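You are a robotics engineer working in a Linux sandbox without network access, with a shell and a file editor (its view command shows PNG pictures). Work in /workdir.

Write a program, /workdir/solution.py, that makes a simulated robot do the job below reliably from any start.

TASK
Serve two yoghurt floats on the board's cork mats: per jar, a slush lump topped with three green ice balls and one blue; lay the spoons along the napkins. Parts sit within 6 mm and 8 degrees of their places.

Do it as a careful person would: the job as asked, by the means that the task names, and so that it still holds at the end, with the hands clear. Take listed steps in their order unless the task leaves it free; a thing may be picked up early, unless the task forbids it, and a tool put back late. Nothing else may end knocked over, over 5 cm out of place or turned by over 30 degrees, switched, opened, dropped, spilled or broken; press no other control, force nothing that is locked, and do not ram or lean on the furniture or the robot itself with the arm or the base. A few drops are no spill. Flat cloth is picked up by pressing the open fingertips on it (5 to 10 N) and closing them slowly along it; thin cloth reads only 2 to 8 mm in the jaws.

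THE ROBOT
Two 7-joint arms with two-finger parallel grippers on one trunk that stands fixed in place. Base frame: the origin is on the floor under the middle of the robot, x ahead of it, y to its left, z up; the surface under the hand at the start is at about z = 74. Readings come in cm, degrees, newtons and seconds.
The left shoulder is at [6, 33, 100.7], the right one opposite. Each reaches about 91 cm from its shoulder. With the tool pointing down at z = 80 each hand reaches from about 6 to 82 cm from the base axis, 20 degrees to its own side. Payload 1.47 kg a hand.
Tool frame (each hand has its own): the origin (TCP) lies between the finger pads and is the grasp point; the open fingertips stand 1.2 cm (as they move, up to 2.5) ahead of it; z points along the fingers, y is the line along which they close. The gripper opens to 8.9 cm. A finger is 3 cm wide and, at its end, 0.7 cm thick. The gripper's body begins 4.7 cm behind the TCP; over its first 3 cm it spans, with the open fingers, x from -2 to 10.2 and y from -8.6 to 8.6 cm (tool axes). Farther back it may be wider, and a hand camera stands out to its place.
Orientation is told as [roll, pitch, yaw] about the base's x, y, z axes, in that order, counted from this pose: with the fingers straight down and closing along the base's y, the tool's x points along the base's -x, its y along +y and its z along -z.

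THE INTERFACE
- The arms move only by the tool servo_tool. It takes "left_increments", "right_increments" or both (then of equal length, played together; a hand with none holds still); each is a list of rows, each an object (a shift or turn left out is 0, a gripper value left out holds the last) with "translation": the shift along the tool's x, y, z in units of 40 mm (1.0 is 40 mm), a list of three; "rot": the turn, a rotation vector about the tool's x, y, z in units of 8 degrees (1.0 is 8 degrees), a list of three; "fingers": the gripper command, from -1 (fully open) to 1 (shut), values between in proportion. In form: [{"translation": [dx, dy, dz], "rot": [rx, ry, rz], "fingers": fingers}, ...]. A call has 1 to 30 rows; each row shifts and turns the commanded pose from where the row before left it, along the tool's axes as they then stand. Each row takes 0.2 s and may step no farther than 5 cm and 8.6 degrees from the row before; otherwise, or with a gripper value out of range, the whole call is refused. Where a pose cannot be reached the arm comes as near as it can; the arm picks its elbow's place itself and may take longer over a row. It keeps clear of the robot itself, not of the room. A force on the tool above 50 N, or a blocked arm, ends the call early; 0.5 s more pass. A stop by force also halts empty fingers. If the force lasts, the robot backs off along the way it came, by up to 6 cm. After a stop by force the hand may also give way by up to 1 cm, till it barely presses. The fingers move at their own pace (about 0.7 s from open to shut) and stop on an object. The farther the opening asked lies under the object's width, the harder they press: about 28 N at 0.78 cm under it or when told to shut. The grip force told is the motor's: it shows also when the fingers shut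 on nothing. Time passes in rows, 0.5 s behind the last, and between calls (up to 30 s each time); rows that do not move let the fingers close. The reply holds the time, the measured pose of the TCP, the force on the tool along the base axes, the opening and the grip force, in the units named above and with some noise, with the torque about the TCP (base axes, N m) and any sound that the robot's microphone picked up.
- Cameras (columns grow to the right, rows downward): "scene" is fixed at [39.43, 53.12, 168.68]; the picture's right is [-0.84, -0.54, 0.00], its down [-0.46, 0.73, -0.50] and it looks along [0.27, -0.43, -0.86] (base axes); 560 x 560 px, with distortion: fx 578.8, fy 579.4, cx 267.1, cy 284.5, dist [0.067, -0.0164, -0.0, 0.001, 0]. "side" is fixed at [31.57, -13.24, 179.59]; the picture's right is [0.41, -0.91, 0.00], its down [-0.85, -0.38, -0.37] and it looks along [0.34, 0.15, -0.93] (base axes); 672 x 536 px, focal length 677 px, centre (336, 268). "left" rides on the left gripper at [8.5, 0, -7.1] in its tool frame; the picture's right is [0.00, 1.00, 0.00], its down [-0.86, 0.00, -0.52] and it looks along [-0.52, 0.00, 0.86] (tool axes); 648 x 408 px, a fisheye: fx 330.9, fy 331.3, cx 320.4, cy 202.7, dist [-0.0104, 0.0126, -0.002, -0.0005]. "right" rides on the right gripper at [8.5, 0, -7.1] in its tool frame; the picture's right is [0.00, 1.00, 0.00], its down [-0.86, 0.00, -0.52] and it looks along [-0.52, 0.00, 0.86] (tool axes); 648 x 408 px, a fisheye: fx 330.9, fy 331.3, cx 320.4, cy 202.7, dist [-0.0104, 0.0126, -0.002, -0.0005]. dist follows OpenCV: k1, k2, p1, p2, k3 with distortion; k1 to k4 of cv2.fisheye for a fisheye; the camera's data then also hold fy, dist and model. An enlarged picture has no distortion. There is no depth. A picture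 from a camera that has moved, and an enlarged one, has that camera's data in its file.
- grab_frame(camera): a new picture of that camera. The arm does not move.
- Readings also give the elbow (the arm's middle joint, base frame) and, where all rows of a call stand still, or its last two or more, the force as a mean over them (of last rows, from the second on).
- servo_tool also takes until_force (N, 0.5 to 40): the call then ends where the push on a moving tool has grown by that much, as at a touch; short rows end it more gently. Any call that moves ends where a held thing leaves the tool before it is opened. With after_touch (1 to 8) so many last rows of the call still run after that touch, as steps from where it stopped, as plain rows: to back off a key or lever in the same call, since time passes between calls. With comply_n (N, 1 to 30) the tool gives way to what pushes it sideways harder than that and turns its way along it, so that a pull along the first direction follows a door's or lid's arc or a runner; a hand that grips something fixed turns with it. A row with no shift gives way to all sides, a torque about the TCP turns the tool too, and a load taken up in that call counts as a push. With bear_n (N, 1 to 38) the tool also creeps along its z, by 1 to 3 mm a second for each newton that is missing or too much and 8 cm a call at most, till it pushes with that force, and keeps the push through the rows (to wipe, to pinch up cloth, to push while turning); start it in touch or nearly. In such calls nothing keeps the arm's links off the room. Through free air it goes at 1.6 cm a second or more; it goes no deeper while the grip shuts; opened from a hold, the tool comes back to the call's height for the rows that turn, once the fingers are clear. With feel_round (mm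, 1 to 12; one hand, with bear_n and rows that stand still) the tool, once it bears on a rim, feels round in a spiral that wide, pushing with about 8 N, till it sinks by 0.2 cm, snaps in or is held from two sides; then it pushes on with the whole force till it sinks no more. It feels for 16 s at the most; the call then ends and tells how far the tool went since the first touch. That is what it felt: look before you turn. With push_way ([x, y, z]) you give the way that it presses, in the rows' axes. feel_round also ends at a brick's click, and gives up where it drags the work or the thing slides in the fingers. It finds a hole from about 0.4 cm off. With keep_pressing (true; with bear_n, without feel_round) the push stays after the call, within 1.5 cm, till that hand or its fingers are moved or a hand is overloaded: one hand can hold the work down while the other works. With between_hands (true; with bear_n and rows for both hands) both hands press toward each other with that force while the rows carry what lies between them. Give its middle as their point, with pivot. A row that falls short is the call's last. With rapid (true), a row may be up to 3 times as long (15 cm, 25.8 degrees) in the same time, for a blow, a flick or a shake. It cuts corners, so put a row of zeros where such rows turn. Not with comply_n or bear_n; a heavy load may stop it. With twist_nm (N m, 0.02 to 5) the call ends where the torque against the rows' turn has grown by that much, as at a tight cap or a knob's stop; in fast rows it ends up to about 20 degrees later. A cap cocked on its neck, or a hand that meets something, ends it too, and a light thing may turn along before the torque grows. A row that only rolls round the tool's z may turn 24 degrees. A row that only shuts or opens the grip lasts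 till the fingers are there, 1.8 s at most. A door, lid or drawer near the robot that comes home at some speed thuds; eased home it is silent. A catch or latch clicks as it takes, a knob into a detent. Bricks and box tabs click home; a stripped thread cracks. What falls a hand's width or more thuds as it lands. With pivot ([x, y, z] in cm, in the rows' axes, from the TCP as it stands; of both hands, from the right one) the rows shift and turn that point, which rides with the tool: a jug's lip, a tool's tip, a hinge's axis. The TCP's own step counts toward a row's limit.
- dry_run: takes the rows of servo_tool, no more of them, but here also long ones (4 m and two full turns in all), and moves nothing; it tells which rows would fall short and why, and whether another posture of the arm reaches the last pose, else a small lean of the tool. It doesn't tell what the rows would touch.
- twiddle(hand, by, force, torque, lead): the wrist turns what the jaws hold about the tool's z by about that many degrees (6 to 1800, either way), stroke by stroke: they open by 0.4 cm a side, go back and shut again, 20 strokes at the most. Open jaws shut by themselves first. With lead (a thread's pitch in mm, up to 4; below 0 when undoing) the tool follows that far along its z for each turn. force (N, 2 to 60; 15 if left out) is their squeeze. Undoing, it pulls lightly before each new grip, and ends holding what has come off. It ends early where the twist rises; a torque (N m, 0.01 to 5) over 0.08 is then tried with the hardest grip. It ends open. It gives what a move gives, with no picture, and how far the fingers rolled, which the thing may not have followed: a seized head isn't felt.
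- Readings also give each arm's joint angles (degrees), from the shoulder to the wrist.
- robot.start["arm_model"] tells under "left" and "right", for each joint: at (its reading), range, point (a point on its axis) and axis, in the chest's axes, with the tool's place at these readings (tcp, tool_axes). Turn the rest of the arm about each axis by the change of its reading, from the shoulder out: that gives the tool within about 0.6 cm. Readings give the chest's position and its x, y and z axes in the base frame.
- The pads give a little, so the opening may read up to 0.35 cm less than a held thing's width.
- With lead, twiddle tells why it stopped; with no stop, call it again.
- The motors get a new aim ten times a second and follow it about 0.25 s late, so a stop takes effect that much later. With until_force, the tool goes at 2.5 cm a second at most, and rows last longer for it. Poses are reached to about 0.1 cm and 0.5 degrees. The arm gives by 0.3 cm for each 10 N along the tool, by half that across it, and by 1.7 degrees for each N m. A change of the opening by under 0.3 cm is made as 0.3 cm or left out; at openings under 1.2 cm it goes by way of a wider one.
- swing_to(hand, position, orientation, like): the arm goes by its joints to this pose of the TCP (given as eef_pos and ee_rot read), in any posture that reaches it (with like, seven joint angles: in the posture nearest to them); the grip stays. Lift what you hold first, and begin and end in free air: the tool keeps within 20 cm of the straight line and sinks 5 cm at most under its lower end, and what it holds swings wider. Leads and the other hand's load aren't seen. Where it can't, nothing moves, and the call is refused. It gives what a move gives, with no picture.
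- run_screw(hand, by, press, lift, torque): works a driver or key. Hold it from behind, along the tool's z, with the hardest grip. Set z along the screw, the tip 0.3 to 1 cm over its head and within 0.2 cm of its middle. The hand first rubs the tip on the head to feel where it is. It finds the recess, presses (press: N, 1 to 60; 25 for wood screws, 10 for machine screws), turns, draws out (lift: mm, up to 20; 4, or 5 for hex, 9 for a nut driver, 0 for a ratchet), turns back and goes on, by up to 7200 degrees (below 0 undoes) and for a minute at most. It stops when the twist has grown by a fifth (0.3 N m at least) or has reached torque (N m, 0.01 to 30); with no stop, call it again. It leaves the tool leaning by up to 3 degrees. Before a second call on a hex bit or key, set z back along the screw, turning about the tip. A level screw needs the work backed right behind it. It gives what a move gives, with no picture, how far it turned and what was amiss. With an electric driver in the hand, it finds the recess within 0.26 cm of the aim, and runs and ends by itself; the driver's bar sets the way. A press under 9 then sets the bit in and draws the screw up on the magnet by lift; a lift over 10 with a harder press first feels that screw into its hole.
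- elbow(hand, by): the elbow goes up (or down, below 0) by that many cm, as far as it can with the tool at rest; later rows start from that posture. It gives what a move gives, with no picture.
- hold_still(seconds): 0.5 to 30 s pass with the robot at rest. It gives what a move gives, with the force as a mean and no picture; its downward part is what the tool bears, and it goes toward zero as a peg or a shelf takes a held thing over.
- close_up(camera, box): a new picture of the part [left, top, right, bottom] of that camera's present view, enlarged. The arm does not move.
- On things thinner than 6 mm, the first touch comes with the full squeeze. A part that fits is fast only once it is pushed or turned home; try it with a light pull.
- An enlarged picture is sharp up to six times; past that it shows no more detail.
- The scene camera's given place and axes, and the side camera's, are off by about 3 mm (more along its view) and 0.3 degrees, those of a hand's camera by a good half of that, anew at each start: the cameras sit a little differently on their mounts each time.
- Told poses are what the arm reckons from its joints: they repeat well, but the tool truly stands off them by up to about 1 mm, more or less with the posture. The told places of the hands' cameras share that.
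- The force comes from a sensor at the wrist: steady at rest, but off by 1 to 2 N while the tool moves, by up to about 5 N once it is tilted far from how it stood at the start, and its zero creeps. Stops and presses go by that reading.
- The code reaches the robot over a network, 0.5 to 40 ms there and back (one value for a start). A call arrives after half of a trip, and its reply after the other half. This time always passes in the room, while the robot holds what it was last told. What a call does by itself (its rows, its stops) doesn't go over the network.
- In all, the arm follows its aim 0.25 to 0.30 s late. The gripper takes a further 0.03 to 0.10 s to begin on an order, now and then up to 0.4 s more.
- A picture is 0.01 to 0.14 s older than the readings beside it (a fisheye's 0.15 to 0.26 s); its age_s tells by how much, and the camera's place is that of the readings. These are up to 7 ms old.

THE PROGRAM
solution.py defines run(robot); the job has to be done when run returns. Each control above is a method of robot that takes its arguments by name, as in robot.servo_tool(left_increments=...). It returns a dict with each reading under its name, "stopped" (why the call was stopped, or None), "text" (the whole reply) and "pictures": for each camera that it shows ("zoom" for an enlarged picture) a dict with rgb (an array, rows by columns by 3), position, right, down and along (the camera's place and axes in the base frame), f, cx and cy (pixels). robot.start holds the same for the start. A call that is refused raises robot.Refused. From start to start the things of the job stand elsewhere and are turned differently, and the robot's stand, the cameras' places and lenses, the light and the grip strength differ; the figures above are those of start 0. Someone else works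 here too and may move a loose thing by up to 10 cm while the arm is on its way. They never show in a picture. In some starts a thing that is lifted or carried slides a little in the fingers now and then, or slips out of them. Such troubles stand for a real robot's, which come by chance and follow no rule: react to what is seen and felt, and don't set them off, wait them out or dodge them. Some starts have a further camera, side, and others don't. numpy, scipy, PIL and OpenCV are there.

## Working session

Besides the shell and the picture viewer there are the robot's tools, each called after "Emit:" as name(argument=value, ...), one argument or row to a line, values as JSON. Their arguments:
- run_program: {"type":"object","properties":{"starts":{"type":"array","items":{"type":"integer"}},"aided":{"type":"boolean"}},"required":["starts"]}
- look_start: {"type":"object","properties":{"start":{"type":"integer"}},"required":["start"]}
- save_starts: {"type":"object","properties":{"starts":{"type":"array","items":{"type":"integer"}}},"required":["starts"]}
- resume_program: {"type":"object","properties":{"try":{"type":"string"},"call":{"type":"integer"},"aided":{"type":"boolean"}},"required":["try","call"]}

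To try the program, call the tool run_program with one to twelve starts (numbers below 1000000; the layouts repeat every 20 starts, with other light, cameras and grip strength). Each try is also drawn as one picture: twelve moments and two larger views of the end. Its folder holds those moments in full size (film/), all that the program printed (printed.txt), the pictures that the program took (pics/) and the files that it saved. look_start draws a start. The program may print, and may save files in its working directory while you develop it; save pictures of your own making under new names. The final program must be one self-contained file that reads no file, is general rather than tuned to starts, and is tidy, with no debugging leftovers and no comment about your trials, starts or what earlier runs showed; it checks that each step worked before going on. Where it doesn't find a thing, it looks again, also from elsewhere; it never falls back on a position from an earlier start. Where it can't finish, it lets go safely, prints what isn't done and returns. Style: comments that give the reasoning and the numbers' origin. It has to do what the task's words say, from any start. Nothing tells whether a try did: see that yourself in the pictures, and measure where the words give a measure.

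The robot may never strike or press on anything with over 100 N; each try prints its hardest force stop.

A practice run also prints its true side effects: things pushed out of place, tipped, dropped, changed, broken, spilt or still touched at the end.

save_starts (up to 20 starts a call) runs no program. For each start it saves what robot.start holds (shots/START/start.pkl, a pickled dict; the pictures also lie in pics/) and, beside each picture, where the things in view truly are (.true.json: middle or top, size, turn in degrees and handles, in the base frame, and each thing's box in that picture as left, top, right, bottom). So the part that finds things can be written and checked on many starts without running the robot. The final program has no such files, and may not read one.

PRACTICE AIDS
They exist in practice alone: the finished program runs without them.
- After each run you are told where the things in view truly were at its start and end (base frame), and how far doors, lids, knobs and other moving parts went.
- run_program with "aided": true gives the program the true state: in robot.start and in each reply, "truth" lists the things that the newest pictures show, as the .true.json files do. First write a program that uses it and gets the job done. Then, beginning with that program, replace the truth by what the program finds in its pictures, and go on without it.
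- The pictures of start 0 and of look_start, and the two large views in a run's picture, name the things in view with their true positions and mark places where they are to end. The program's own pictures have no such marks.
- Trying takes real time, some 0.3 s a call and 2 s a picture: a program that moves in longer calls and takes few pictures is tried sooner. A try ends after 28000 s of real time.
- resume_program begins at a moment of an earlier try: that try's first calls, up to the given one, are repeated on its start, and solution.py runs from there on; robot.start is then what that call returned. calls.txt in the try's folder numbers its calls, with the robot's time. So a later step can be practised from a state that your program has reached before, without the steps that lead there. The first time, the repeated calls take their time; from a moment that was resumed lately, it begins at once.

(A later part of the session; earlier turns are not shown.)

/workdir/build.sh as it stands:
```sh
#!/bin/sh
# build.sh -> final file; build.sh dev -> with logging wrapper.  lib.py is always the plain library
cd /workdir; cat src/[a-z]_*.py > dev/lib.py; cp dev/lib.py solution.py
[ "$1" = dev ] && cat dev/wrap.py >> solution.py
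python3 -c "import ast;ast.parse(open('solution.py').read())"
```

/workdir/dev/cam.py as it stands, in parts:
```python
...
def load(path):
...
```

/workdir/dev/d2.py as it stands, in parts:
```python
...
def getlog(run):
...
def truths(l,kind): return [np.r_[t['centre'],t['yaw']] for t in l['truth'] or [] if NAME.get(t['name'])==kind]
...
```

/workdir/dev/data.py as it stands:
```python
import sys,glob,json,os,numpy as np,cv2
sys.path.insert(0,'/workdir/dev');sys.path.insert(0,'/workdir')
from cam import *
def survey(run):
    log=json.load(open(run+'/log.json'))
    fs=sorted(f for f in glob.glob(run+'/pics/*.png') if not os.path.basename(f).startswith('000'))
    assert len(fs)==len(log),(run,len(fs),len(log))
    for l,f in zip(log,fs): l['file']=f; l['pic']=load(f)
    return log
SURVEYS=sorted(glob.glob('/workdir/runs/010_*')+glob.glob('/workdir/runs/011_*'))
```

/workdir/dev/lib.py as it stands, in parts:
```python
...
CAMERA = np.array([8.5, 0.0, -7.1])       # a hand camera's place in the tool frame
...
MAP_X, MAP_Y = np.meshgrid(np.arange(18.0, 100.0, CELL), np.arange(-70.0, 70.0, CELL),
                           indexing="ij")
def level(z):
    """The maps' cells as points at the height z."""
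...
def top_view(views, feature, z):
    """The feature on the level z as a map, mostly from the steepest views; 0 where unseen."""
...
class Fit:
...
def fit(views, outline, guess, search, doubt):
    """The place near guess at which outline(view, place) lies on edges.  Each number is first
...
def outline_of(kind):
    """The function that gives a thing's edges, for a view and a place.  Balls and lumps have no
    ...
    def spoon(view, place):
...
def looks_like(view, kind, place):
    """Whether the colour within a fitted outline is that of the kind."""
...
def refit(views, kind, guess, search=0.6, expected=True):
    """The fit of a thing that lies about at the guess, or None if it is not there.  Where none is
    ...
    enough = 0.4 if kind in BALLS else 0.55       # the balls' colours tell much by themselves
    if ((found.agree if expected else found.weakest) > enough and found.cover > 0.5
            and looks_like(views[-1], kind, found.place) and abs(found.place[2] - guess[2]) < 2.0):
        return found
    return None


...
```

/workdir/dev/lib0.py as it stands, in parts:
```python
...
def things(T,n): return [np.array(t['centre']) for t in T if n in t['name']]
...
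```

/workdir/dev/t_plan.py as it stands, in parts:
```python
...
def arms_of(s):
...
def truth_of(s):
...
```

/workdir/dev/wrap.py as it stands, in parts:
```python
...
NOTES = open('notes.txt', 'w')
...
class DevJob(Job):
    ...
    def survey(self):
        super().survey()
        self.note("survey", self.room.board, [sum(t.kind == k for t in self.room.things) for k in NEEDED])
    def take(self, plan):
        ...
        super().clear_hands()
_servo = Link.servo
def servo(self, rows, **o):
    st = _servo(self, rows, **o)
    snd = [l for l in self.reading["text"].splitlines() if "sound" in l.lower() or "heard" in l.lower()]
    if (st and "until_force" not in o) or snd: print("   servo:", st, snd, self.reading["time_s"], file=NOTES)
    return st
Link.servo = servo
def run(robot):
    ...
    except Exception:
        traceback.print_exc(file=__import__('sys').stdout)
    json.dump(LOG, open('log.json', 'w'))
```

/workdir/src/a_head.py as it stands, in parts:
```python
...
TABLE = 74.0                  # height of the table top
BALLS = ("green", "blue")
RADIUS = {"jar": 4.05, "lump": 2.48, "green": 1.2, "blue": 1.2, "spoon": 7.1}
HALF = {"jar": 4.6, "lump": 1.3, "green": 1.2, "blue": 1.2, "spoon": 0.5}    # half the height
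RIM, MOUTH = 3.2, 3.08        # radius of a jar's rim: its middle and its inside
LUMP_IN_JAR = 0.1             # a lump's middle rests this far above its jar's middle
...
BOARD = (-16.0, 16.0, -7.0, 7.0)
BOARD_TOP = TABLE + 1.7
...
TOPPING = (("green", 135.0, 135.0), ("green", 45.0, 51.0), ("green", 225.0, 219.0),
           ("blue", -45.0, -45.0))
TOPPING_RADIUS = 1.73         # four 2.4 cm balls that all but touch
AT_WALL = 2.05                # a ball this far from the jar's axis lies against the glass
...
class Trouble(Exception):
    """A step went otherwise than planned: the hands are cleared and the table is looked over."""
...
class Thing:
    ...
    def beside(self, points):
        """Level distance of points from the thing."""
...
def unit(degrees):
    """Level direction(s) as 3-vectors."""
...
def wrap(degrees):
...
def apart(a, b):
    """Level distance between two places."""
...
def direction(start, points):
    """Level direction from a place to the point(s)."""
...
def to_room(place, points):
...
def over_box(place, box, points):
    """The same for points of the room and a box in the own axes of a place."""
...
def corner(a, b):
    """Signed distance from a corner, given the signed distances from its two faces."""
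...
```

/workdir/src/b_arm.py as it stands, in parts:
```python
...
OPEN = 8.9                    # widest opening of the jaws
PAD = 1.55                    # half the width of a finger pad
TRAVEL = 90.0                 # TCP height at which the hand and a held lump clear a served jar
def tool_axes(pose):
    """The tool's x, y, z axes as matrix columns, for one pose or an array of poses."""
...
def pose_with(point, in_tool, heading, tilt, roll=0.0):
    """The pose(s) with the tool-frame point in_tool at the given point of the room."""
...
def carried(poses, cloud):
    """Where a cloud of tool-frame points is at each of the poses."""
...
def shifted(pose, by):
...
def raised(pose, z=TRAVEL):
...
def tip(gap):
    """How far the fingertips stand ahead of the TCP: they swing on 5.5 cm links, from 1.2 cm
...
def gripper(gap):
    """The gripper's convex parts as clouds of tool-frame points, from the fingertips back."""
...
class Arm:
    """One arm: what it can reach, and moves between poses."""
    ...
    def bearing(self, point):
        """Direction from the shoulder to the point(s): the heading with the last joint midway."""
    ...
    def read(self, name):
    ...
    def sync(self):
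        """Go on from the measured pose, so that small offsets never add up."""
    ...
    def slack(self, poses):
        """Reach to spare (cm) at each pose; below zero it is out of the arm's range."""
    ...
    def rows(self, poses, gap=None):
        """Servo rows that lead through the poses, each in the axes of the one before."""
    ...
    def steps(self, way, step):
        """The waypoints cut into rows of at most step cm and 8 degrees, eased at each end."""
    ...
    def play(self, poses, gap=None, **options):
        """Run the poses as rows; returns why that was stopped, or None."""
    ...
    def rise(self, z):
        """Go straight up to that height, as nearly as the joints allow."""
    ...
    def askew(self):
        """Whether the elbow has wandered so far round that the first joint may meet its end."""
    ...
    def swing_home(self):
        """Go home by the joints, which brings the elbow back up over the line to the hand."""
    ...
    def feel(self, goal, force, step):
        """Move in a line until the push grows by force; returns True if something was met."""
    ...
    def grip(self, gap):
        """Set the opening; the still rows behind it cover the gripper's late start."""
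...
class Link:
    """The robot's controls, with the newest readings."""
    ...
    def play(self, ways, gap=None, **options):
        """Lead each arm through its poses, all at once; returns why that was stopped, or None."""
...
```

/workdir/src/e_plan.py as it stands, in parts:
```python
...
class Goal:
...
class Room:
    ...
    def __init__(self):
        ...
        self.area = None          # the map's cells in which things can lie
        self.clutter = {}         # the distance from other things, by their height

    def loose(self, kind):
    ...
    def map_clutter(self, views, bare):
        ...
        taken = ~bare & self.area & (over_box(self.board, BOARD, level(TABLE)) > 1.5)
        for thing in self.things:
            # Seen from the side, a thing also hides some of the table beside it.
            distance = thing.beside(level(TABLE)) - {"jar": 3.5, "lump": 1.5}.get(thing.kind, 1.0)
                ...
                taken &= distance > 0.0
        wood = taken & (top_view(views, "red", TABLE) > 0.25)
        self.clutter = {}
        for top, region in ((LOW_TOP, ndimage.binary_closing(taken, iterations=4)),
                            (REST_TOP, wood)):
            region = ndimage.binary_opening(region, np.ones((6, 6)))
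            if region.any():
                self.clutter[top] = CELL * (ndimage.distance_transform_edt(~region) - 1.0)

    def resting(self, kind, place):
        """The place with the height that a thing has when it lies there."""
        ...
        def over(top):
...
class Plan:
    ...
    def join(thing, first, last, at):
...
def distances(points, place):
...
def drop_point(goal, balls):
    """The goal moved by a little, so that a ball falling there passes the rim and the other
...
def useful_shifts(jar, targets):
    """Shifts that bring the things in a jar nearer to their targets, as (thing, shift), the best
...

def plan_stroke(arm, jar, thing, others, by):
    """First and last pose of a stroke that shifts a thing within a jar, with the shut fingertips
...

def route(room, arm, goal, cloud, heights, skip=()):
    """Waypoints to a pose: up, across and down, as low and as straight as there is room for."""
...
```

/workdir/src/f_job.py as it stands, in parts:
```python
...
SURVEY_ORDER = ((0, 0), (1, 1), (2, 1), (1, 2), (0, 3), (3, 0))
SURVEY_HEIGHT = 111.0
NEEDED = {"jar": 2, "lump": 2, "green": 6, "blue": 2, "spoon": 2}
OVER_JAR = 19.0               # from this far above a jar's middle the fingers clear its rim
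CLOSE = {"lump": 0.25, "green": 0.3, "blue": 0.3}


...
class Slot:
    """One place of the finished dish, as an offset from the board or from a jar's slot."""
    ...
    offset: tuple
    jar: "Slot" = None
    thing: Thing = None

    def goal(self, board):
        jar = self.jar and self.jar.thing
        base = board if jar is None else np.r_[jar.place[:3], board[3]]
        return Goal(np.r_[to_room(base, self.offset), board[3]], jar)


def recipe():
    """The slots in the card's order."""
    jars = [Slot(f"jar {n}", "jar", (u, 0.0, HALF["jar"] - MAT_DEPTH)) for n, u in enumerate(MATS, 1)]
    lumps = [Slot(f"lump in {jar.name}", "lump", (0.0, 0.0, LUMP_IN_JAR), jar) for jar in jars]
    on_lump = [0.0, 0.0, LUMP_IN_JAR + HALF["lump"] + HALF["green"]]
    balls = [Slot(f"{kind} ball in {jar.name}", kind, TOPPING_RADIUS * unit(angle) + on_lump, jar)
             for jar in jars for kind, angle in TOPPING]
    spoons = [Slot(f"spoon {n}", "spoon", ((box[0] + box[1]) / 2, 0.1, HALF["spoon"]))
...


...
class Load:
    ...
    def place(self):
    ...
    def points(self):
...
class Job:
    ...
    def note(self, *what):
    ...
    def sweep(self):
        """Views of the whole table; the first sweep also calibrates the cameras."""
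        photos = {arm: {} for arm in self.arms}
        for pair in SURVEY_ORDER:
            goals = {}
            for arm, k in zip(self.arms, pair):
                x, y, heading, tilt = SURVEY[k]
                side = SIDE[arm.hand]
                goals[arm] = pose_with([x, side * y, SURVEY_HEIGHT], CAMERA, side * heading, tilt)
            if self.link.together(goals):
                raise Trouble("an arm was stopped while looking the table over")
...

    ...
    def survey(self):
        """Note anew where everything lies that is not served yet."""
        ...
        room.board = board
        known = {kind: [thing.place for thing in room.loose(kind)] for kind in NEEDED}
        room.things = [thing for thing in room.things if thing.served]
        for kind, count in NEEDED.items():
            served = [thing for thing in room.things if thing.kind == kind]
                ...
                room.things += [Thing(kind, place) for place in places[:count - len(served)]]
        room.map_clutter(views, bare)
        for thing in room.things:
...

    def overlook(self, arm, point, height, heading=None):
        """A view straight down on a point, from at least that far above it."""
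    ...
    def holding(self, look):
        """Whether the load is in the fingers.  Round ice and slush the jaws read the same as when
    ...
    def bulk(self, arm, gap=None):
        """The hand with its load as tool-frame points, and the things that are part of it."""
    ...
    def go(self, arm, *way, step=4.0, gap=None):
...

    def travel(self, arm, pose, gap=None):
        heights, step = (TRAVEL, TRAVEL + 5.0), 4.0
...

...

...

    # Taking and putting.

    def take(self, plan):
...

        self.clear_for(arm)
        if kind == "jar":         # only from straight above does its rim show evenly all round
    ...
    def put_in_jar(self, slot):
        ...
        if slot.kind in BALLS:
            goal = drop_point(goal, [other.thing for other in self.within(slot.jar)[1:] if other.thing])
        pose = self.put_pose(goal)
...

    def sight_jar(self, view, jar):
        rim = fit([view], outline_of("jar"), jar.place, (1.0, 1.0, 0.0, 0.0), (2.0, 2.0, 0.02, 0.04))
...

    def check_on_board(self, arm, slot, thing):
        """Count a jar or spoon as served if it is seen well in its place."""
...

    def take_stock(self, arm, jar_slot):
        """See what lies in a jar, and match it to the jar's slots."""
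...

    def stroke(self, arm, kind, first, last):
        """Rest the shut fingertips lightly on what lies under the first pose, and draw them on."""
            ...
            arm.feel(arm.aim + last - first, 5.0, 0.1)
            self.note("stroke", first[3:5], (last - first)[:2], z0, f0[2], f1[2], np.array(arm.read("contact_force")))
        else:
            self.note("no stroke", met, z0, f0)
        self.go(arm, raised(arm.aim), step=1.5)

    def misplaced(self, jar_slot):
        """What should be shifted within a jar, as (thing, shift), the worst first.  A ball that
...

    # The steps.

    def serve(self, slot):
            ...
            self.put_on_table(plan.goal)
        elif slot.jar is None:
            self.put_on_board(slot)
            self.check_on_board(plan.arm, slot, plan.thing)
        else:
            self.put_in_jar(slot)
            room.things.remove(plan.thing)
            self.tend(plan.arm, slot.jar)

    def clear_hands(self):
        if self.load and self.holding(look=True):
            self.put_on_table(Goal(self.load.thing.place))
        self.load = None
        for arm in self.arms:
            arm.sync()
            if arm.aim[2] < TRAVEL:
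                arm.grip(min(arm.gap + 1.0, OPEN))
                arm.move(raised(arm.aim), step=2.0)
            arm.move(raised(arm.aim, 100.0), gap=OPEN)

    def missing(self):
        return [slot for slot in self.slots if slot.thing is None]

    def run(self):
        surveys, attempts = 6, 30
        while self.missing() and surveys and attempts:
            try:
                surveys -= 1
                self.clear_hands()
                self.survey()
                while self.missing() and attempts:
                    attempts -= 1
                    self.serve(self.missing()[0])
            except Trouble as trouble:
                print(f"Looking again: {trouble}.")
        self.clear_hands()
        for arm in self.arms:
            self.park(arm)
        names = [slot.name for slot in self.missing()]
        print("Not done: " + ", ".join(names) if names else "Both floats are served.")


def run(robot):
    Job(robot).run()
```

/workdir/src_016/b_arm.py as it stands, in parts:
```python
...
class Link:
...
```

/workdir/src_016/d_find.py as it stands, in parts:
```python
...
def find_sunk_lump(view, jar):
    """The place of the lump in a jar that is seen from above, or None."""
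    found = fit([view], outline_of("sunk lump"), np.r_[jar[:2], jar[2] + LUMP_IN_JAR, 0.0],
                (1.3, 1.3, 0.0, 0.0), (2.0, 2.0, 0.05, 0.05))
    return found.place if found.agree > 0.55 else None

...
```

```bash
cd /workdir && python3 - <<'E'
def sub(f,a,b,n=1):
    s=open(f).read();assert s.count(a)>=1,(f,a);open(f,'w').write(s.replace(a,b) if n==0 else s.replace(a,b,n))
def span(f,a,b,new):
    s=open(f).read();i=s.index(a);j=s.index(b,i);open(f,'w').write(s[:i]+new+s[j:])
A,B,E_,F='src/a_head.py','src/b_arm.py','src/e_plan.py','src/f_job.py'
span(E_,'        for thing in self.things:\n            # Seen from','        self.clutter = {}\n        for top','''        wood = taken & (top_view(views, "red", TABLE) > 0.25)
        for thing in self.things:
            # Seen from the side, a thing also hides some of the table beside it.
            distance = thing.beside(level(TABLE)) - {"jar": 3.5, "lump": 1.5}.get(thing.kind, 1.0)
            if thing.kind == "jar":
                wood &= distance > 0.0
            if thing.kind == "jar" or taken[(distance > 0.0) & (distance < 0.8)].mean() < 0.5:
                taken &= distance > 0.0
''')
sub(F,'''    jar: "Slot" = None
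    thing: Thing = None

    def goal(self, board):
        jar = self.jar and self.jar.thing
        base = board if jar is None else np.r_[jar.place[:3], board[3]]
        return Goal(np.r_[to_room(base, self.offset), board[3]], jar)
''','''    jar: "Slot" = None
    waiting: tuple = None     # a ball's offset until its jar is full
    thing: Thing = None

    def goal(self, board, waiting=False):
        jar = self.jar and self.jar.thing
        base = board if jar is None else np.r_[jar.place[:3], board[3]]
        return Goal(np.r_[to_room(base, self.waiting if waiting else self.offset), board[3]], jar)

    def error(self, board):
        return apart(self.thing.place, self.goal(board).place)
''')
sub(F,'''    balls = [Slot(f"{kind} ball in {jar.name}", kind, TOPPING_RADIUS * unit(angle) + on_lump, jar)
             for jar in jars for kind, angle in TOPPING]''','''    balls = [Slot(f"{kind} ball in {jar.name}", kind, TOPPING_RADIUS * unit(angle) + on_lump, jar,
                  AT_WALL * unit(waiting) + on_lump)
             for jar in jars for kind, angle, waiting in TOPPING]''')
sub(F,'''        photos = {arm: {} for arm in self.arms}
        for pair in SURVEY_ORDER:
            goals = {}
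''','''        photos = {arm: {} for arm in self.arms}
        for arm in self.arms:
            if arm.askew():
                self.park(arm)
        for pair in SURVEY_ORDER:
            ways = {}
''')
sub(F,'''                goals[arm] = pose_with([x, side * y, SURVEY_HEIGHT], CAMERA, side * heading, tilt)
            if self.link.together(goals):''','''                pose = pose_with([x, side * y, SURVEY_HEIGHT], CAMERA, side * heading, tilt)
                ways[arm] = arm.steps([pose], 4.0)
            if self.link.play(ways):''')
span(F,'    def travel(self, arm, pose, gap=None):','    # Taking and putting.','''    def go_round(self, arm, pose, gap=None):
        """Go to a pose by a way that keeps clear of everything."""
        heights, step = (TRAVEL, TRAVEL + 5.0), 4.0
        if self.load and self.load.thing.kind == "jar":       # low and gently, for it is full
            hanging = arm.aim[2] - self.load.points()[:, 2].min()
            heights, step = hanging + BOARD_TOP + np.array([0.9, 2.3, 4.3, 10.3]), 2.0
        cloud, skip = self.bulk(arm, gap)
        first, *way = route(self.room, arm, pose, cloud, heights, skip)
        if first[2] > arm.aim[2] + 0.1:
            self.go(arm, first, step=step / 2)
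        self.go(arm, *way, step=step, gap=gap)

    def travel(self, arm, pose, gap=None):
        """The same, with a second try in the arm's best posture.  A swing would spill a jar."""
        try:
            self.go_round(arm, pose, gap)
        except OutOfReach:
            if self.load and self.load.thing.kind == "jar":
                raise
            arm.rise(arm.home[2])
            arm.swing_home()
            self.go_round(arm, pose, gap)

    def park(self, arm):
        """Stand aside, high and on the arm's own side."""
        if np.abs(arm.aim - arm.home).max() > 2.0:
            self.travel(arm, arm.home, OPEN)
        if arm.askew():
            arm.swing_home()

    def make_ready(self, arm):
        """Leave the table to this arm, in a posture from which it reaches all of its range."""
        for other in self.arms:
            if other is not arm or arm.askew():
                self.park(other)

''')
sub(F,'self.clear_for(arm)','self.make_ready(arm)')
sub(F,'''            goal = drop_point(goal, [other.thing for other in self.within(slot.jar)[1:] if other.thing])''','''            goal = drop_point(goal, self.balls_in(slot.jar))''')
sub(F,'''    def sight_jar(self, view, jar):''','''    def balls_in(self, jar_slot):
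        return [slot.thing for slot in self.within(jar_slot)[1:] if slot.thing]

    def sight_jar(self, view, jar):''')
span(F,'    def take_stock(','    def stroke(','''    def look_into(self, arm, jar, heading):
        """The places of the balls in a jar, by kind; while there are none, that of its lump."""
        view = self.overlook(arm, jar.place[:3], OVER_JAR, heading)
        self.sight_jar(view, jar)
        mouth = np.hypot(MAP_X - jar.place[0], MAP_Y - jar.place[1]) < MOUTH - 0.5
        floor = jar.place[2] + LUMP_IN_JAR + HALF["lump"]
        seen = {kind: find([view], kind, mouth, floor) for kind in BALLS}
        if not any(seen.values()):
            seen["lump"] = find_sunk_lump(view, jar.place)
        return seen

    def take_stock(self, arm, jar_slot):
        """See what lies in a jar, and match it to the jar's slots."""
        room, jar, within = self.room, jar_slot.thing, self.within(jar_slot)
        known = [slot.kind for slot in within if slot.thing]
        for turn in (0.0, 90.0):      # if something seems to be gone, another side may show it
            seen = self.look_into(arm, jar, arm.aim[3] + turn * np.sign(arm.bearing(jar.place) - arm.aim[3]))
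            if all(len(places) >= known.count(kind) for kind, places in seen.items()):
                break
        # Balls can't pass one another, so they are matched in their order from the blue one on.
        blue_goal = within[-1].goal(room.board).place
        blue = (seen["blue"] or [blue_goal])[0]

        def after(first, place):
            return (direction(jar.place, place) - direction(jar.place, first)) % 360.0

        for kind, places in seen.items():
            slots = [slot for slot in within if slot.kind == kind]
            room.things = [t for t in room.things if all(t is not slot.thing for slot in slots)]
            goals = [slot.goal(room.board).place for slot in slots]
            misfit = [[(after(blue, place) - after(blue_goal, goal)) ** 2 for place in places]
                      for goal in goals]
            for slot in slots:
                slot.thing = None
            for i, j in zip(*optimize.linear_sum_assignment(misfit)):
                slots[i].thing = Thing(kind, np.r_[places[j][:2], goals[i][2:]], True)
                room.things.append(slots[i].thing)
        self.note("stock", *[(slot.thing.place - jar.place)[:2] for slot in within if slot.thing], "off", *[round(slot.error(room.board), 2) for slot in within if slot.thing])

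''')
sub(F,'''        self.go(arm, raised(arm.aim), step=1.5)

    def misplaced''','''        arm.rise(TRAVEL)

    def misplaced''')
span(F,'    def misplaced(','    # The steps.','''    def next_stroke(self, arm, jar_slot):
        """The stroke that does a jar most good, or None.  Till the last ball is in, the others
        belong against the glass, to leave room for those that are still to fall."""
        (lump, *tops), balls = self.within(jar_slot), self.balls_in(jar_slot)
        waiting = 0 < len(balls) < len(tops)
        targets = {slot.thing: slot.goal(self.room.board, waiting).place
                   for slot in (tops if balls else [lump]) if slot.thing}
        close = 0.2 if waiting else 0.3 if balls else 0.25
        if any(apart(thing.place, target) > close for thing, target in targets.items()):
            for thing, by in useful_shifts(jar_slot.thing, targets):
                poses = plan_stroke(arm, jar_slot.thing, thing, set(balls) - {thing}, by)
                if poses is not None:
                    return thing.kind, *poses
            self.note("stuck")
        return None

    def tend(self, arm, jar_slot):
        """Look into a jar and shift what lies amiss, stroke by stroke."""
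        self.take_stock(arm, jar_slot)
        for _ in range(24):
            stroke = self.next_stroke(arm, jar_slot)
            if stroke is None:
                break
            self.stroke(arm, *stroke)
            self.take_stock(arm, jar_slot)

    def review(self):
        """Look at all that is served, and take up again what is not in its place."""
        for slot in self.slots:
            if slot.thing and slot.jar is None:
                arm = min(self.arms, key=lambda arm: apart(arm.shoulder, slot.thing.place))
                self.make_ready(arm)
                if slot.kind == "jar":
                    self.tend(arm, slot)

''')
sub(F,'''            self.put_in_jar(slot)
            room.things.remove(plan.thing)
            self.tend(plan.arm, slot.jar)
''','''            self.put_in_jar(slot)
            slot.thing, plan.thing.served = plan.thing, True
            lacking = len(self.missing())
            self.tend(plan.arm, slot.jar)
            if len(self.missing()) > lacking:
                raise Trouble(f"the {slot.kind} did not land in the jar")
''')
span(F,'    def clear_hands(self):','def run(robot):','''    def clear_hands(self):
        """Put a load back where it came from, or else straight down, and raise the open hands."""
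        if self.load and self.holding(look=True):
            try:
                self.put_on_table(Goal(self.load.thing.place))
            except Trouble:
                if self.load:
                    arm = self.load.arm
                    arm.feel(shifted(arm.aim, [0.0, 0.0, TABLE - arm.aim[2]]), 3.0, 0.3)
                    self.release()
        self.load = None
        for arm in self.arms:
            arm.sync()
            if 0.3 < arm.gap and arm.aim[2] < TRAVEL - 1.0:
                arm.grip(min(arm.gap + 1.0, OPEN))
            arm.rise(TRAVEL + 5.0)
            arm.grip(OPEN)

    def missing(self):
        return [slot for slot in self.slots if slot.thing is None]

    def run(self):
        attempts = 36             # 14 things, some of them handled twice
        for _ in range(8):
            try:
                self.clear_hands()
                self.survey()
                while self.missing() and attempts:
                    attempts -= 1
                    self.serve(self.missing()[0])
                self.review()
                if not (self.missing() and attempts):
                    break
            except (Trouble, self.robot.Refused) as trouble:
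                print(f"Looking again: {trouble}.")
        with contextlib.suppress(Trouble, self.robot.Refused):
            self.clear_hands()
            for arm in self.arms:
                self.park(arm)
        names = [slot.name for slot in self.slots
                 if slot.thing is None or slot.error(self.room.board) > 0.55]
        print("Not done: " + ", ".join(names) if names else "Both floats are served.")


''')
sub(F,'''CLOSE = {"lump": 0.25, "green": 0.3, "blue": 0.3}
''','')
sub('src/d_find.py','''    """The place of the lump in a jar that is seen from above, or None."""''','''    """The place of the lump in a jar that is seen from above, in a list; empty if it has none."""''')
sub('src/d_find.py','return found.place if found.agree > 0.55 else None','return [found.place] if found.agree > 0.55 else []')
sub('dev/wrap.py','''_servo = Link.servo
def servo(self, rows, **o):
    st = _servo(self, rows, **o)
''','''_servo = Link.play
def servo(self, rows, gap=None, **o):
    try: st = _servo(self, rows, gap, **o)
    except OutOfReach:
        print("   short:", [(a.hand, w[-1], a.aim, a.read("joint angles"), a.slack(w[-1])) for a, w in rows.items()], [v for k, v in self.reading.items() if "out of reach" in k], file=NOTES)
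        raise
''')
sub('dev/wrap.py','Link.servo = servo','''Link.play = servo
_swing = Arm.swing_home
def swing(self):
    print("   swing", self.hand, self.aim, self.read("joint angles"), file=NOTES); _swing(self)
Arm.swing_home = swing''')
E
./build.sh; sed -n 40,70p dev/t_plan.py
```

```text
    ims=[]
    for run in SURVEYS:
        s=int(run.split('start')[1]);t0=time.time();room=room_of(views_of(survey(run)));t1=time.time()
        im=np.dstack([room.area*120]+[(d<=0)*255 for d in room.clutter.values()]);ims.append(np.uint8(im[::-1,::-1]))
        print(s,len(room.things),*simulate(room,arms_of(s)),round(t1-t0),round(time.time()-t1))
    from mont import mont;mont(ims,'/workdir/m.png',4,400)
  else:
    for s in range(20):
        T=truth_of(s);room=S.Room();room.area=S.MAP_X>0
        room.board=[np.r_[t['centre'][:2],75.7,t['yaw']] for t in T if t['name']=='serving board'][0]
        room.things=[S.Thing(NAME[t['name']],np.r_[t['centre'],t['yaw']]) for t in T if t['name'] in NAME and t['name']!='serving board']
        print(s,room.board[[0,1,3]].round(),*simulate(room,arms_of(s)))
```

```bash
cd /workdir && cat > dev/ed.py <<'E'
def sub(f,a,b,n=1):
    s=open(f).read();assert s.count(a)>=1,(f,a);open(f,'w').write(s.replace(a,b) if n==0 else s.replace(a,b,n))
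def span(f,a,b,new):
    s=open(f).read();i=s.index(a);j=s.index(b,i);open(f,'w').write(s[:i]+new+s[j:])
A,B,C,D,E_,F=['/workdir/src/'+n+'.py' for n in ('a_head','b_arm','c_view','d_find','e_plan','f_job')]
W='/workdir/dev/wrap.py'
E
cd dev && python3 - <<'E'
from ed import *
span(F,'        for kind, count in NEEDED.items():','        room.map_clutter','''        for kind in KINDS:
            count = sum(slot.kind == kind for slot in self.missing())
            if count:
                places = [place for place in find(views, kind, room.area, known=known[kind])
                          if all(apart(place, thing.place) > 1.5 for thing in room.things if thing.served)]
                room.things += [Thing(kind, place) for place in places[:count]]
''')
sub(F,'for kind in NEEDED}','for kind in KINDS}')
sub(F,'''NEEDED = {"jar": 2, "lump": 2, "green": 6, "blue": 2, "spoon": 2}
''','')
sub(A,'''BALLS = ("green", "blue")
''','''BALLS = ("green", "blue")
KINDS = ("jar", "lump", *BALLS, "spoon")
''')
sub(W,'for k in NEEDED','for k in KINDS')
span(F,'    def check_on_board(','    def look_into(','''    def check_on_board(self, arm, slot, within):
        """Look at a served jar or spoon.  If it is not that near its place, it is loose again."""
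        room, thing, goal = self.room, slot.thing, slot.goal(self.room.board).place
        view = self.overlook(arm, goal[:3], OVER_JAR if slot.kind == "jar" else 24.0)
        found = refit([view], slot.kind, goal, 1.0)
        if found is None:
            slot.thing, thing.served = None, False
            raise Trouble(f"the {slot.kind} is not where it was put")
        thing.place = room.resting(slot.kind, found.place)
        turned = abs(wrap(thing.place[3] - goal[3])) * (slot.kind == "spoon")
        self.note("check", slot.name, thing.place - goal, turned)
        if apart(thing.place, goal) > within or turned > 12.0 * within:
            slot.thing, thing.served = None, False

''')
sub(F,'''            room.things = [t for t in room.things if all(t is not slot.thing for slot in slots)]
''','')
sub(F,'''                room.things.append(slots[i].thing)
''','')
span(F,'    def review(self):','    # The steps.','''    def review(self):
        """Look at all that is served: it may have been moved, or something has fallen in."""
        for slot in self.slots:
            if slot.thing and slot.jar is None:
                arm = min(self.arms, key=lambda arm: apart(arm.shoulder, slot.thing.place))
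                self.make_ready(arm)
                self.check_on_board(arm, slot, 0.5)
                if slot.kind == "jar" and slot.thing:
                    self.tend(arm, slot)

''')
span(F,'        elif slot.jar is None:\n            self.put_on_board','            lacking =','''        elif slot.jar is None:
            self.put_on_board(slot)
            slot.thing, plan.thing.served = plan.thing, True
            self.check_on_board(plan.arm, slot, 0.35)
        else:
            self.put_in_jar(slot)
            slot.thing = plan.thing
            room.things.remove(plan.thing)
''')
sub(F,'''                self.survey()
                while''','''                self.survey()
                self.review()
                while''')
sub(D,'''    if ((found.agree if expected else found.weakest) > enough and found.cover > 0.5
            and looks_like(views[-1], kind, found.place) and abs(found.place[2] - guess[2]) < 2.0):
        return found
    return None''','''    if ((found.agree if expected else found.weakest) < enough or found.cover < 0.5
            or abs(found.place[2] - guess[2]) > 2.0):
        return None
    # A jar that is expected may be full already, so its colour tells nothing.
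    return found if expected and kind == "jar" or looks_like(views[-1], kind, found.place) else None''')
E
cd .. && ./build.sh && cd dev && cat > t.py <<'E'
from d2 import *
for run in sorted(glob.glob('/workdir/runs/01[4-6]_start*/log.json')):
    run=os.path.dirname(run)
    try: log=getlog(run)
    except Exception as e: continue
    out=[]
    for l in log:
        if l.get('load') or not any(b in l['by'] for b in ('check_on_board','take_stock')): continue
        v=view(l);js=[j for j in truths(l,'jar') if j[2]>79.5]
        if not js: continue
        j=min(js,key=lambda j:S.apart(j,v.eye))
        if S.apart(j,v.eye)>2 or any(S.apart(b,j)<3 for k in S.BALLS for b in truths(l,k)): continue
        has=any(S.apart(b,j)<3 for b in truths(l,'lump'))
        f=S.fit([v],S.outline_of('sunk lump'),np.r_[j[:2],j[2]+.1,0],(1.3,1.3,0,0),(2,2,.05,.05))
        out.append(f"{'L' if has else 'e'}{f.agree:.2f}")
    print(run[-11:],*out)
E
python3 t.py
```

```text
/014_start0 e0.20 e0.20 L1.00 L1.00 L1.00 L1.00 L1.00
/014_start1 e0.20 e0.28 L1.00 L1.00 L1.00 L1.00 L1.00 L1.00
/014_start3 e0.22 e0.20 L0.82 L1.00 L1.00 L1.00 L1.00 L1.00 L1.00
015_start21
/016_start0 e0.20 e0.20 L1.00 L1.00 L1.00 L1.00
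/016_start1 e0.22 e0.25 L0.98 L1.00 L1.00 L1.00
/016_start2 e0.20 e0.20 L1.00 L1.00 L0.98 L1.00
/016_start4 e0.20 e0.28 L1.00 L1.00 L1.00 L1.00
```

```bash
cd /workdir/dev && cat > t_stroke.py <<'E'
from t_plan import *
for s in range(20):
    T=truth_of(s);arms=arms_of(s)
    b=[np.r_[t['centre'][:2],75.7,t['yaw']] for t in T if t['name']=='serving board'][0]
    out=[]
    for u in S.MATS:
        jar=S.Thing('jar',np.r_[S.to_room(b,[u,0,4.1]),0])
        for arm in arms:
            d=S.apart(arm.shoulder,jar.place)
            if d<64: out.append(f"{arm.hand[0]}{d:.0f}");continue
            arm.aim[3]=arm.bearing(jar.place)
            t0=time.time()
            L=sum(S.plan_stroke(arm,jar,S.Thing('lump',jar.place+np.r_[.8*S.unit(a)+[0,0,.1],0]),[],-.8*S.unit(a)) is not None for a in range(0,360,45))
            B=0;n=0
            for a in range(0,360,45):
                ball=lambda r,a:S.Thing('green',jar.place+np.r_[r*S.unit(a)+[0,0,2.6],0])
                oth=[ball(2.05,a+k) for k in (95,180,265)]
                for r,by in ((1.5,.55*S.unit(a)),(2.05,-.33*S.unit(a)),(2.0,.5*S.unit(a+95))):
                    n+=1;B+=S.plan_stroke(arm,jar,ball(r,a),oth,by) is not None
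            out.append(f"{arm.hand[0]}{d:.0f}:L{L}/8,B{B}/{n}")
        out.append('|')
    print(s,*out,round((time.time()-t0)/32,2))
E
python3 t_stroke.py
```

```text
0 l79:L8/8,B16/24 r72:L8/8,B19/24 | l71:L8/8,B24/24 r78:L8/8,B17/24 | 0.02
1 l51 r70:L8/8,B21/24 | l59 r61 | 0.06
2 l77:L8/8,B17/24 r79:L8/8,B17/24 | l63 r64:L8/8,B24/24 | 0.09
3 l57 r73:L8/8,B21/24 | l63 r63 | 0.04
4 l56 r56 | l70:L8/8,B22/24 r70:L8/8,B24/24 | 0.06
5 l55 r71:L8/8,B21/24 | l62 r62 | 0.05
6 l42 r43 | l52 r56 | 0.05
7 l53 r75:L8/8,B18/24 | l59 r64:L8/8,B24/24 | 0.08
8 l59 r65:L8/8,B24/24 | l67:L8/8,B24/24 r57 | 0.07
9 l62 r71:L8/8,B22/24 | l68:L8/8,B24/24 r61 | 0.07
10 l58 r62 | l42 r55 | 0.07
11 l62 r87:L0/8,B0/24 | l67:L8/8,B24/24 r78:L8/8,B16/24 | 0.02
12 l53 r74:L8/8,B21/24 | l59 r64 | 0.04
13 l58 r73:L8/8,B21/24 | l66:L8/8,B24/24 r65:L8/8,B24/24 | 0.08
14 l46 r58 | l61 r70:L8/8,B23/24 | 0.06
15 l40 r53 | l54 r64 | 0.06
16 l70:L8/8,B23/24 r74:L8/8,B19/24 | l63 r82:L8/8,B11/24 | 0.02
17 l63 r54 | l75:L8/8,B20/24 r69:L8/8,B24/24 | 0.06
18 l53 r71:L8/8,B21/24 | l61 r61 | 0.05
19 l57 r56 | l47 r42 | 0.05
```

```bash
cd /workdir/dev && python3 - <<'E'
from ed import *
span(E_,'def plan_stroke(','def route(','''def touches(rolls):
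    """The ways in which the shut fingertips can rest on a thing, as columns: heading from the
    bearing, tilt, roll, the touching point's x and y in the tool frame, and how far beside the
    thing's top that is.  Leaning fingers touch with their lowest edge; on a ball also with
    their end face, and then the last number is NaN."""
    found = []
    for turn, tilt, roll in itertools.product(np.arange(-135.0, 136.0, 15.0), np.arange(-16.0, 33.0, 8.0),
                                              np.arange(-24.0, 25.0, 8.0)):
        xs, ys = (-1.2, -0.6, 0.0, 0.6, 1.2), (-0.3, 0.0, 0.3)
        found += itertools.product([turn], [tilt], [roll], [-PAD * np.sign(tilt)] if tilt else xs,
                                   [0.7 * np.sign(roll)] if roll else ys, [0.0] if rolls else (0.0, 0.5, 1.0))
        if rolls and 0.0 < np.hypot(tilt, roll) < 26.0:
            found += itertools.product([turn], [tilt], [roll], xs, ys, [np.nan])
    return np.array(found).T


def plan_stroke(arm, jar, thing, others, by):
    """First and last pose of a stroke that shifts a thing within a jar, with the shut fingertips
    resting on it; None if the fingers don't fit.  A lump is dragged along, while a ball rolls
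    and so goes half as far as the fingers."""
    rolls, up = thing.kind in BALLS, np.array([0.0, 0.0, 1.0])
    turn, tilt, roll, x, y, back = touches(rolls)
    heading, flat, back = arm.bearing(jar.place) + turn, np.isnan(back), np.nan_to_num(back)
    normal = np.where(flat[:, None], -tool_axes(pose_with(0.0, up, heading, tilt, roll))[..., 2], up)
    rolled = rolls * (normal[:, 2:] * by - np.outer(normal @ by, up))
    touch = thing.place[:3] + HALF[thing.kind] * normal - rolled / 2 - back[:, None] * unit(heading)
    first = pose_with(touch, np.c_[x, y, np.full_like(x, tip(0.0))], heading, tilt, roll)
    last = first + np.c_[by + rolled, np.zeros_like(rolled)]
    sideways = np.abs(unit(heading + 90.0) @ by)
    cost = (0.2 * np.abs(x) + (1.0 + flat) * (tilt ** 2 + 2.0 * roll ** 2) / 400.0
            + np.abs(heading - arm.aim[3]) / 180.0
            + back * (0.3 + sideways)             # a drag beside its middle would turn the lump
            + rolls * 2.0 * np.maximum(np.abs(y) + sideways / 2 - 0.4, 0.0))
    slack = np.minimum(arm.slack(first), arm.slack(shifted(last, 5.0 * up)))
    cost += 0.5 * np.maximum(1.5 - slack, 0.0)
    order = np.flatnonzero(slack > 0.0)
    order = order[cost[order].argsort()]
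    cloud = np.vstack([gripper(0.0)[k] for k in (0, 1, 4, 5)])
    for part in np.array_split(order, 6):         # the cheapest first: this takes long
        points = np.hstack([carried(first[part], cloud), carried(last[part], cloud)])
        inside = points[..., 2] < jar.place[2] + HALF["jar"] + 0.5
        spare = MOUTH - (distances(points, jar.place) * inside).max(1)
        for ball in others:
            gap = np.linalg.norm(points - ball.place[:3], axis=2).min(1) - RADIUS[ball.kind]
            spare = np.minimum(spare, 2.0 * gap)
        if (spare > 0.15).any():
            best = part[np.argmax(5.0 * np.minimum(spare, 0.45) - cost[part] - 99.0 * (spare <= 0.15))]
            return first[best], last[best]
    return None


''')
E
../build.sh; sed -i 's/if d<64:/if d<69:/' t_stroke.py; python3 t_stroke.py
```

```text
0 l79:L8/8,B22/24 r72:L8/8,B24/24 | l71:L8/8,B24/24 r78:L8/8,B24/24 | 0.08
1 l51 r70:L8/8,B24/24 | l59 r61 | 0.1
2 l77:L8/8,B24/24 r79:L8/8,B24/24 | l63 r64 | 0.08
3 l57 r73:L8/8,B24/24 | l63 r63 | 0.09
4 l56 r56 | l70:L8/8,B24/24 r70:L8/8,B24/24 | 0.1
5 l55 r71:L8/8,B24/24 | l62 r62 | 0.09
6 l42 r43 | l52 r56 | 0.09
7 l53 r75:L8/8,B24/24 | l59 r64 | 0.08
8 l59 r65 | l67 r57 | 0.08
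9 l62 r71:L8/8,B24/24 | l68 r61 | 0.09
10 l58 r62 | l42 r55 | 0.09
11 l62 r87:L0/8,B0/24 | l67 r78:L8/8,B24/24 | 0.08
12 l53 r74:L8/8,B24/24 | l59 r64 | 0.09
13 l58 r73:L8/8,B24/24 | l66 r65 | 0.09
14 l46 r58 | l61 r70:L8/8,B24/24 | 0.1
15 l40 r53 | l54 r64 | 0.1
16 l70:L8/8,B24/24 r74:L8/8,B24/24 | l63 r82:L8/8,B12/24 | 0.07
17 l63 r54 | l75:L8/8,B24/24 r69 | 0.08
18 l53 r71:L8/8,B24/24 | l61 r61 | 0.09
19 l57 r56 | l47 r42 | 0.09
```

```bash
cd /workdir/dev && python3 - <<'E'
from ed import *
sub(E_,'for k in (0, 1, 4, 5)]','for k in (0, 1, 2, 4, 5, 6)]')
sub(F,'''        """Look into a jar and shift what lies amiss, stroke by stroke."""
''','''        """Look into a jar and shift what lies amiss, stroke by stroke."""
        if apart(arm.shoulder, jar_slot.thing.place) > 73.0:      # it would have to lean much
            arm = self.nearest_arm(jar_slot.thing.place)
        self.make_ready(arm)
''')
sub(F,'''                arm = min(self.arms, key=lambda arm: apart(arm.shoulder, slot.thing.place))
''','''                arm = self.nearest_arm(slot.thing.place)
''')
sub(F,'''    # Taking and putting.''','''    def nearest_arm(self, place):
        return min(self.arms, key=lambda arm: apart(arm.shoulder, place))

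    # Taking and putting.''')
sub(F,'self.note("stroke", first[3:5], (last - first)[:2]','self.note("stroke", first[3:], (last - first)[:3]')
E
../build.sh dev; python3 t_stroke.py | head -4
```

```text
0 l79:L8/8,B22/24 r72:L8/8,B24/24 | l71:L8/8,B24/24 r78:L8/8,B24/24 | 0.09
1 l51 r70:L8/8,B24/24 | l59 r61 | 0.12
2 l77:L8/8,B24/24 r79:L8/8,B24/24 | l63 r64 | 0.08
3 l57 r73:L8/8,B24/24 | l63 r63 | 0.1
```

Emit:
run_program(
  starts=[0,2],
  aided=true,
)

```text
start 0: the program ran to its end; ended at 4 s after 4 calls; force stops 0; side effects: none; picture: runs/020_start0/film.png
truly, at the start (base frame, cm): serving board middle [72.7, 3.4, 74.9], turned 95.0 degrees; glass jar middle [70.4, 43.0, 78.6], turned -114.0 degrees; slush lump middle [56.8, 40.8, 75.7], turned -79.0 degrees; float spoon middle [76.9, -18.6, 76.1], turned -97.0 degrees; green ice ball middle [54.2, 3.0, 75.2], turned 37.0 degrees; green ice ball middle [52.5, -37.7, 75.2], turned 174.0 degrees; green ice ball middle [57.3, -3.5, 75.2], turned 18.0 degrees; blue ice ball middle [52.1, -6.5, 75.2], turned -139.0 degrees; glass jar middle [55.7, 18.6, 78.6], turned -150.0 degrees; slush lump middle [58.3, 33.0, 75.7], turned -79.0 degrees; float spoon middle [76.2, -23.8, 76.1], turned -97.0 degrees; green ice ball middle [59.5, 7.4, 75.2], turned 148.0 degrees; green ice ball middle [59.8, -10.2, 75.2], turned 175.0 degrees; green ice ball middle [66.6, -39.6, 75.2], turned -160.0 degrees; blue ice ball middle [40.4, -5.1, 75.2], turned -157.0 degrees; ice ball mould middle [60.5, -24.0, 74.4], turned -90.0 degrees
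truly, at the end (base frame, cm): serving board middle [72.7, 3.4, 74.9], turned 95.0 degrees; glass jar middle [70.4, 43.0, 78.6], turned -114.0 degrees; slush lump middle [56.8, 40.8, 75.7], turned -79.0 degrees; float spoon middle [76.9, -18.6, 76.1], turned -97.0 degrees; green ice ball middle [54.2, 3.0, 75.2], turned 37.0 degrees; green ice ball middle [52.5, -37.7, 75.2], turned 174.0 degrees; green ice ball middle [57.3, -3.5, 75.2], turned 18.0 degrees; blue ice ball middle [52.1, -6.5, 75.2], turned -139.0 degrees; glass jar middle [55.7, 18.6, 78.6], turned -150.0 degrees; slush lump middle [58.3, 33.0, 75.7], turned -79.0 degrees; float spoon middle [76.2, -23.8, 76.1], turned -97.0 degrees; green ice ball middle [59.5, 7.4, 75.2], turned 148.0 degrees; green ice ball middle [59.8, -10.2, 75.2], turned 175.0 degrees; green ice ball middle [66.6, -39.6, 75.2], turned -160.0 degrees; blue ice ball middle [40.4, -5.1, 75.2], turned -157.0 degrees; ice ball mould middle [60.5, -24.0, 74.4], turned -90.0 degrees
Traceback (most recent call last):
  File "solution.py", line 1801, in run
    DevJob(robot).run()
    ~~~~~~~~~~~~~~~~~^^
  File "solution.py", line 1726, in run
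    self.survey()
    ~~~~~~~~~~~^^
  File "solution.py", line 1773, in survey
    super().survey()
    ~~~~~~~~~~~~~~^^
  File "solution.py", line 1320, in survey
    room, views = self.room, self.sweep()
                             ~~~~~~~~~~^^
  File "solution.py", line 1291, in sweep
    self.park(arm)
    ~~~~~~~~~^^^^^
  File "solution.py", line 1415, in park
    self.travel(arm, arm.home, OPEN)
    ~~~~~~~~~~~^^^^^^^^^^^^^^^^^^^^^
  File "solution.py", line 1404, in travel
    self.go_round(arm, pose, gap)
    ~~~~~~~~~~~~~^^^^^^^^^^^^^^^^
  File "solution.py", line 1396, in go_round
    first, *way = route(self.room, arm, pose, cloud, heights, skip)
                  ~~~~~^^^^^^^^^^^^^^^^^^^^^^^^^^^^^^^^^^^^^^^^^^^^
  File "solution.py", line 1194, in route
    room_left = room.room_at(poses, cloud, skip)
  File "solution.py", line 988, in room_at
    return self.clearance(carried(poses, cloud), skip).min(1)
           ~~~~~~~~~~~~~~^^^^^^^^^^^^^^^^^^^^^^^^^^^^^
  File "solution.py", line 967, in clearance
    room = corner(over_box(self.board, BOARD, points), over(BOARD_TOP))
                  ~~~~~~~~^^^^^^^^^^^^^^^^^^^^^^^^^^^
  File "solution.py", line 110, in over_box
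    own = to_own(place, points)
  File "solution.py", line 99, in to_own
    return (np.asarray(points) - place[:3]) @ axes_of(place).T
                                 ~~~~~^^^^
TypeError: 'NoneType' object is not subscriptable

start 2: the program ran to its end; ended at 4 s after 4 calls; force stops 0; side effects: none; picture: runs/020_start2/film.png
truly, at the start (base frame, cm): serving board middle [65.3, 1.7, 74.9], turned -178.0 degrees; glass jar middle [61.3, 22.7, 78.6], turned -52.0 degrees; slush lump middle [37.6, 32.0, 75.7], turned -77.0 degrees; float spoon middle [75.5, -23.3, 76.1], turned -91.0 degrees; green ice ball middle [77.5, -10.4, 75.2], turned 55.0 degrees; green ice ball middle [69.7, -9.8, 75.2], turned 2.0 degrees; green ice ball middle [45.1, -33.2, 75.2], turned 90.0 degrees; blue ice ball middle [44.3, -4.3, 75.2], turned 120.0 degrees; glass jar middle [74.4, 24.4, 78.6], turned -44.0 degrees; slush lump middle [39.4, 24.3, 75.7], turned -77.0 degrees; float spoon middle [75.3, -28.5, 76.1], turned -91.0 degrees; green ice ball middle [46.1, -8.8, 75.2], turned -169.0 degrees; green ice ball middle [39.4, 10.9, 75.2], turned 152.0 degrees; green ice ball middle [41.2, -19.3, 75.2], turned -64.0 degrees; blue ice ball middle [62.8, -11.1, 75.2], turned 61.0 degrees; slush dish middle [38.5, 28.1, 74.4], turned -77.0 degrees
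truly, at the end (base frame, cm): serving board middle [65.3, 1.7, 74.9], turned -178.0 degrees; glass jar middle [61.3, 22.7, 78.6], turned -52.0 degrees; slush lump middle [37.6, 32.0, 75.7], turned -77.0 degrees; float spoon middle [75.5, -23.3, 76.1], turned -91.0 degrees; green ice ball middle [77.5, -10.4, 75.2], turned 55.0 degrees; green ice ball middle [69.7, -9.8, 75.2], turned 2.0 degrees; green ice ball middle [45.1, -33.2, 75.2], turned 90.0 degrees; blue ice ball middle [44.3, -4.3, 75.2], turned 120.0 degrees; glass jar middle [74.4, 24.4, 78.6], turned -44.0 degrees; slush lump middle [39.4, 24.3, 75.7], turned -77.0 degrees; float spoon middle [75.3, -28.5, 76.1], turned -91.0 degrees; green ice ball middle [46.1, -8.8, 75.2], turned -169.0 degrees; green ice ball middle [39.4, 10.9, 75.2], turned 152.0 degrees; green ice ball middle [41.2, -19.3, 75.2], turned -64.0 degrees; blue ice ball middle [62.8, -11.1, 75.2], turned 61.0 degrees; slush dish middle [38.5, 28.1, 74.4], turned -77.0 degrees
Traceback (most recent call last):
  File "solution.py", line 1801, in run
    DevJob(robot).run()
    ~~~~~~~~~~~~~~~~~^^
  File "solution.py", line 1726, in run
    self.survey()
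    ~~~~~~~~~~~^^
  File "solution.py", line 1773, in survey
    super().survey()
    ~~~~~~~~~~~~~~^^
  File "solution.py", line 1320, in survey
    room, views = self.room, self.sweep()
                             ~~~~~~~~~~^^
  File "solution.py", line 1291, in sweep
    self.park(arm)
    ~~~~~~~~~^^^^^
  File "solution.py", line 1415, in park
    self.travel(arm, arm.home, OPEN)
    ~~~~~~~~~~~^^^^^^^^^^^^^^^^^^^^^
  File "solution.py", line 1404, in travel
    self.go_round(arm, pose, gap)
    ~~~~~~~~~~~~~^^^^^^^^^^^^^^^^
  File "solution.py", line 1396, in go_round
    first, *way = route(self.room, arm, pose, cloud, heights, skip)
                  ~~~~~^^^^^^^^^^^^^^^^^^^^^^^^^^^^^^^^^^^^^^^^^^^^
  File "solution.py", line 1194, in route
    room_left = room.room_at(poses, cloud, skip)
  File "solution.py", line 988, in room_at
    return self.clearance(carried(poses, cloud), skip).min(1)
           ~~~~~~~~~~~~~~^^^^^^^^^^^^^^^^^^^^^^^^^^^^^
  File "solution.py", line 967, in clearance
    room = corner(over_box(self.board, BOARD, points), over(BOARD_TOP))
                  ~~~~~~~~^^^^^^^^^^^^^^^^^^^^^^^^^^^
  File "solution.py", line 110, in over_box
    own = to_own(place, points)
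  File "solution.py", line 99, in to_own
    return (np.asarray(points) - place[:3]) @ axes_of(place).T
                                 ~~~~~^^^^
TypeError: 'NoneType' object is not subscriptable
```

```bash
cd /workdir/dev && python3 - <<'E'
from ed import *
sub(E_,'''        room = corner(over_box(self.board, BOARD, points), over(BOARD_TOP))
        if TABLE not in skip:
            room = np.minimum(room, over(TABLE))
''','''        room = over(-np.inf if TABLE in skip else TABLE)
        if self.board is not None:
            room = np.minimum(room, corner(over_box(self.board, BOARD, points), over(BOARD_TOP)))
''')
sub(W,"traceback.print_exc(file=__import__('sys').stdout)","traceback.print_exc(file=NOTES); print('CRASH', traceback.format_exc()[-300:])")
E
../build.sh dev; python3 t_plan.py t 2>&1 | tail -3
```

```text
    for k,a in S.TOPPING: do(k,S.Goal(j.place+np.r_[1.7*S.unit(b[3]+a)+[0,0,2.6],0],j))
        ^^^
ValueError: too many values to unpack (expected 2)
```

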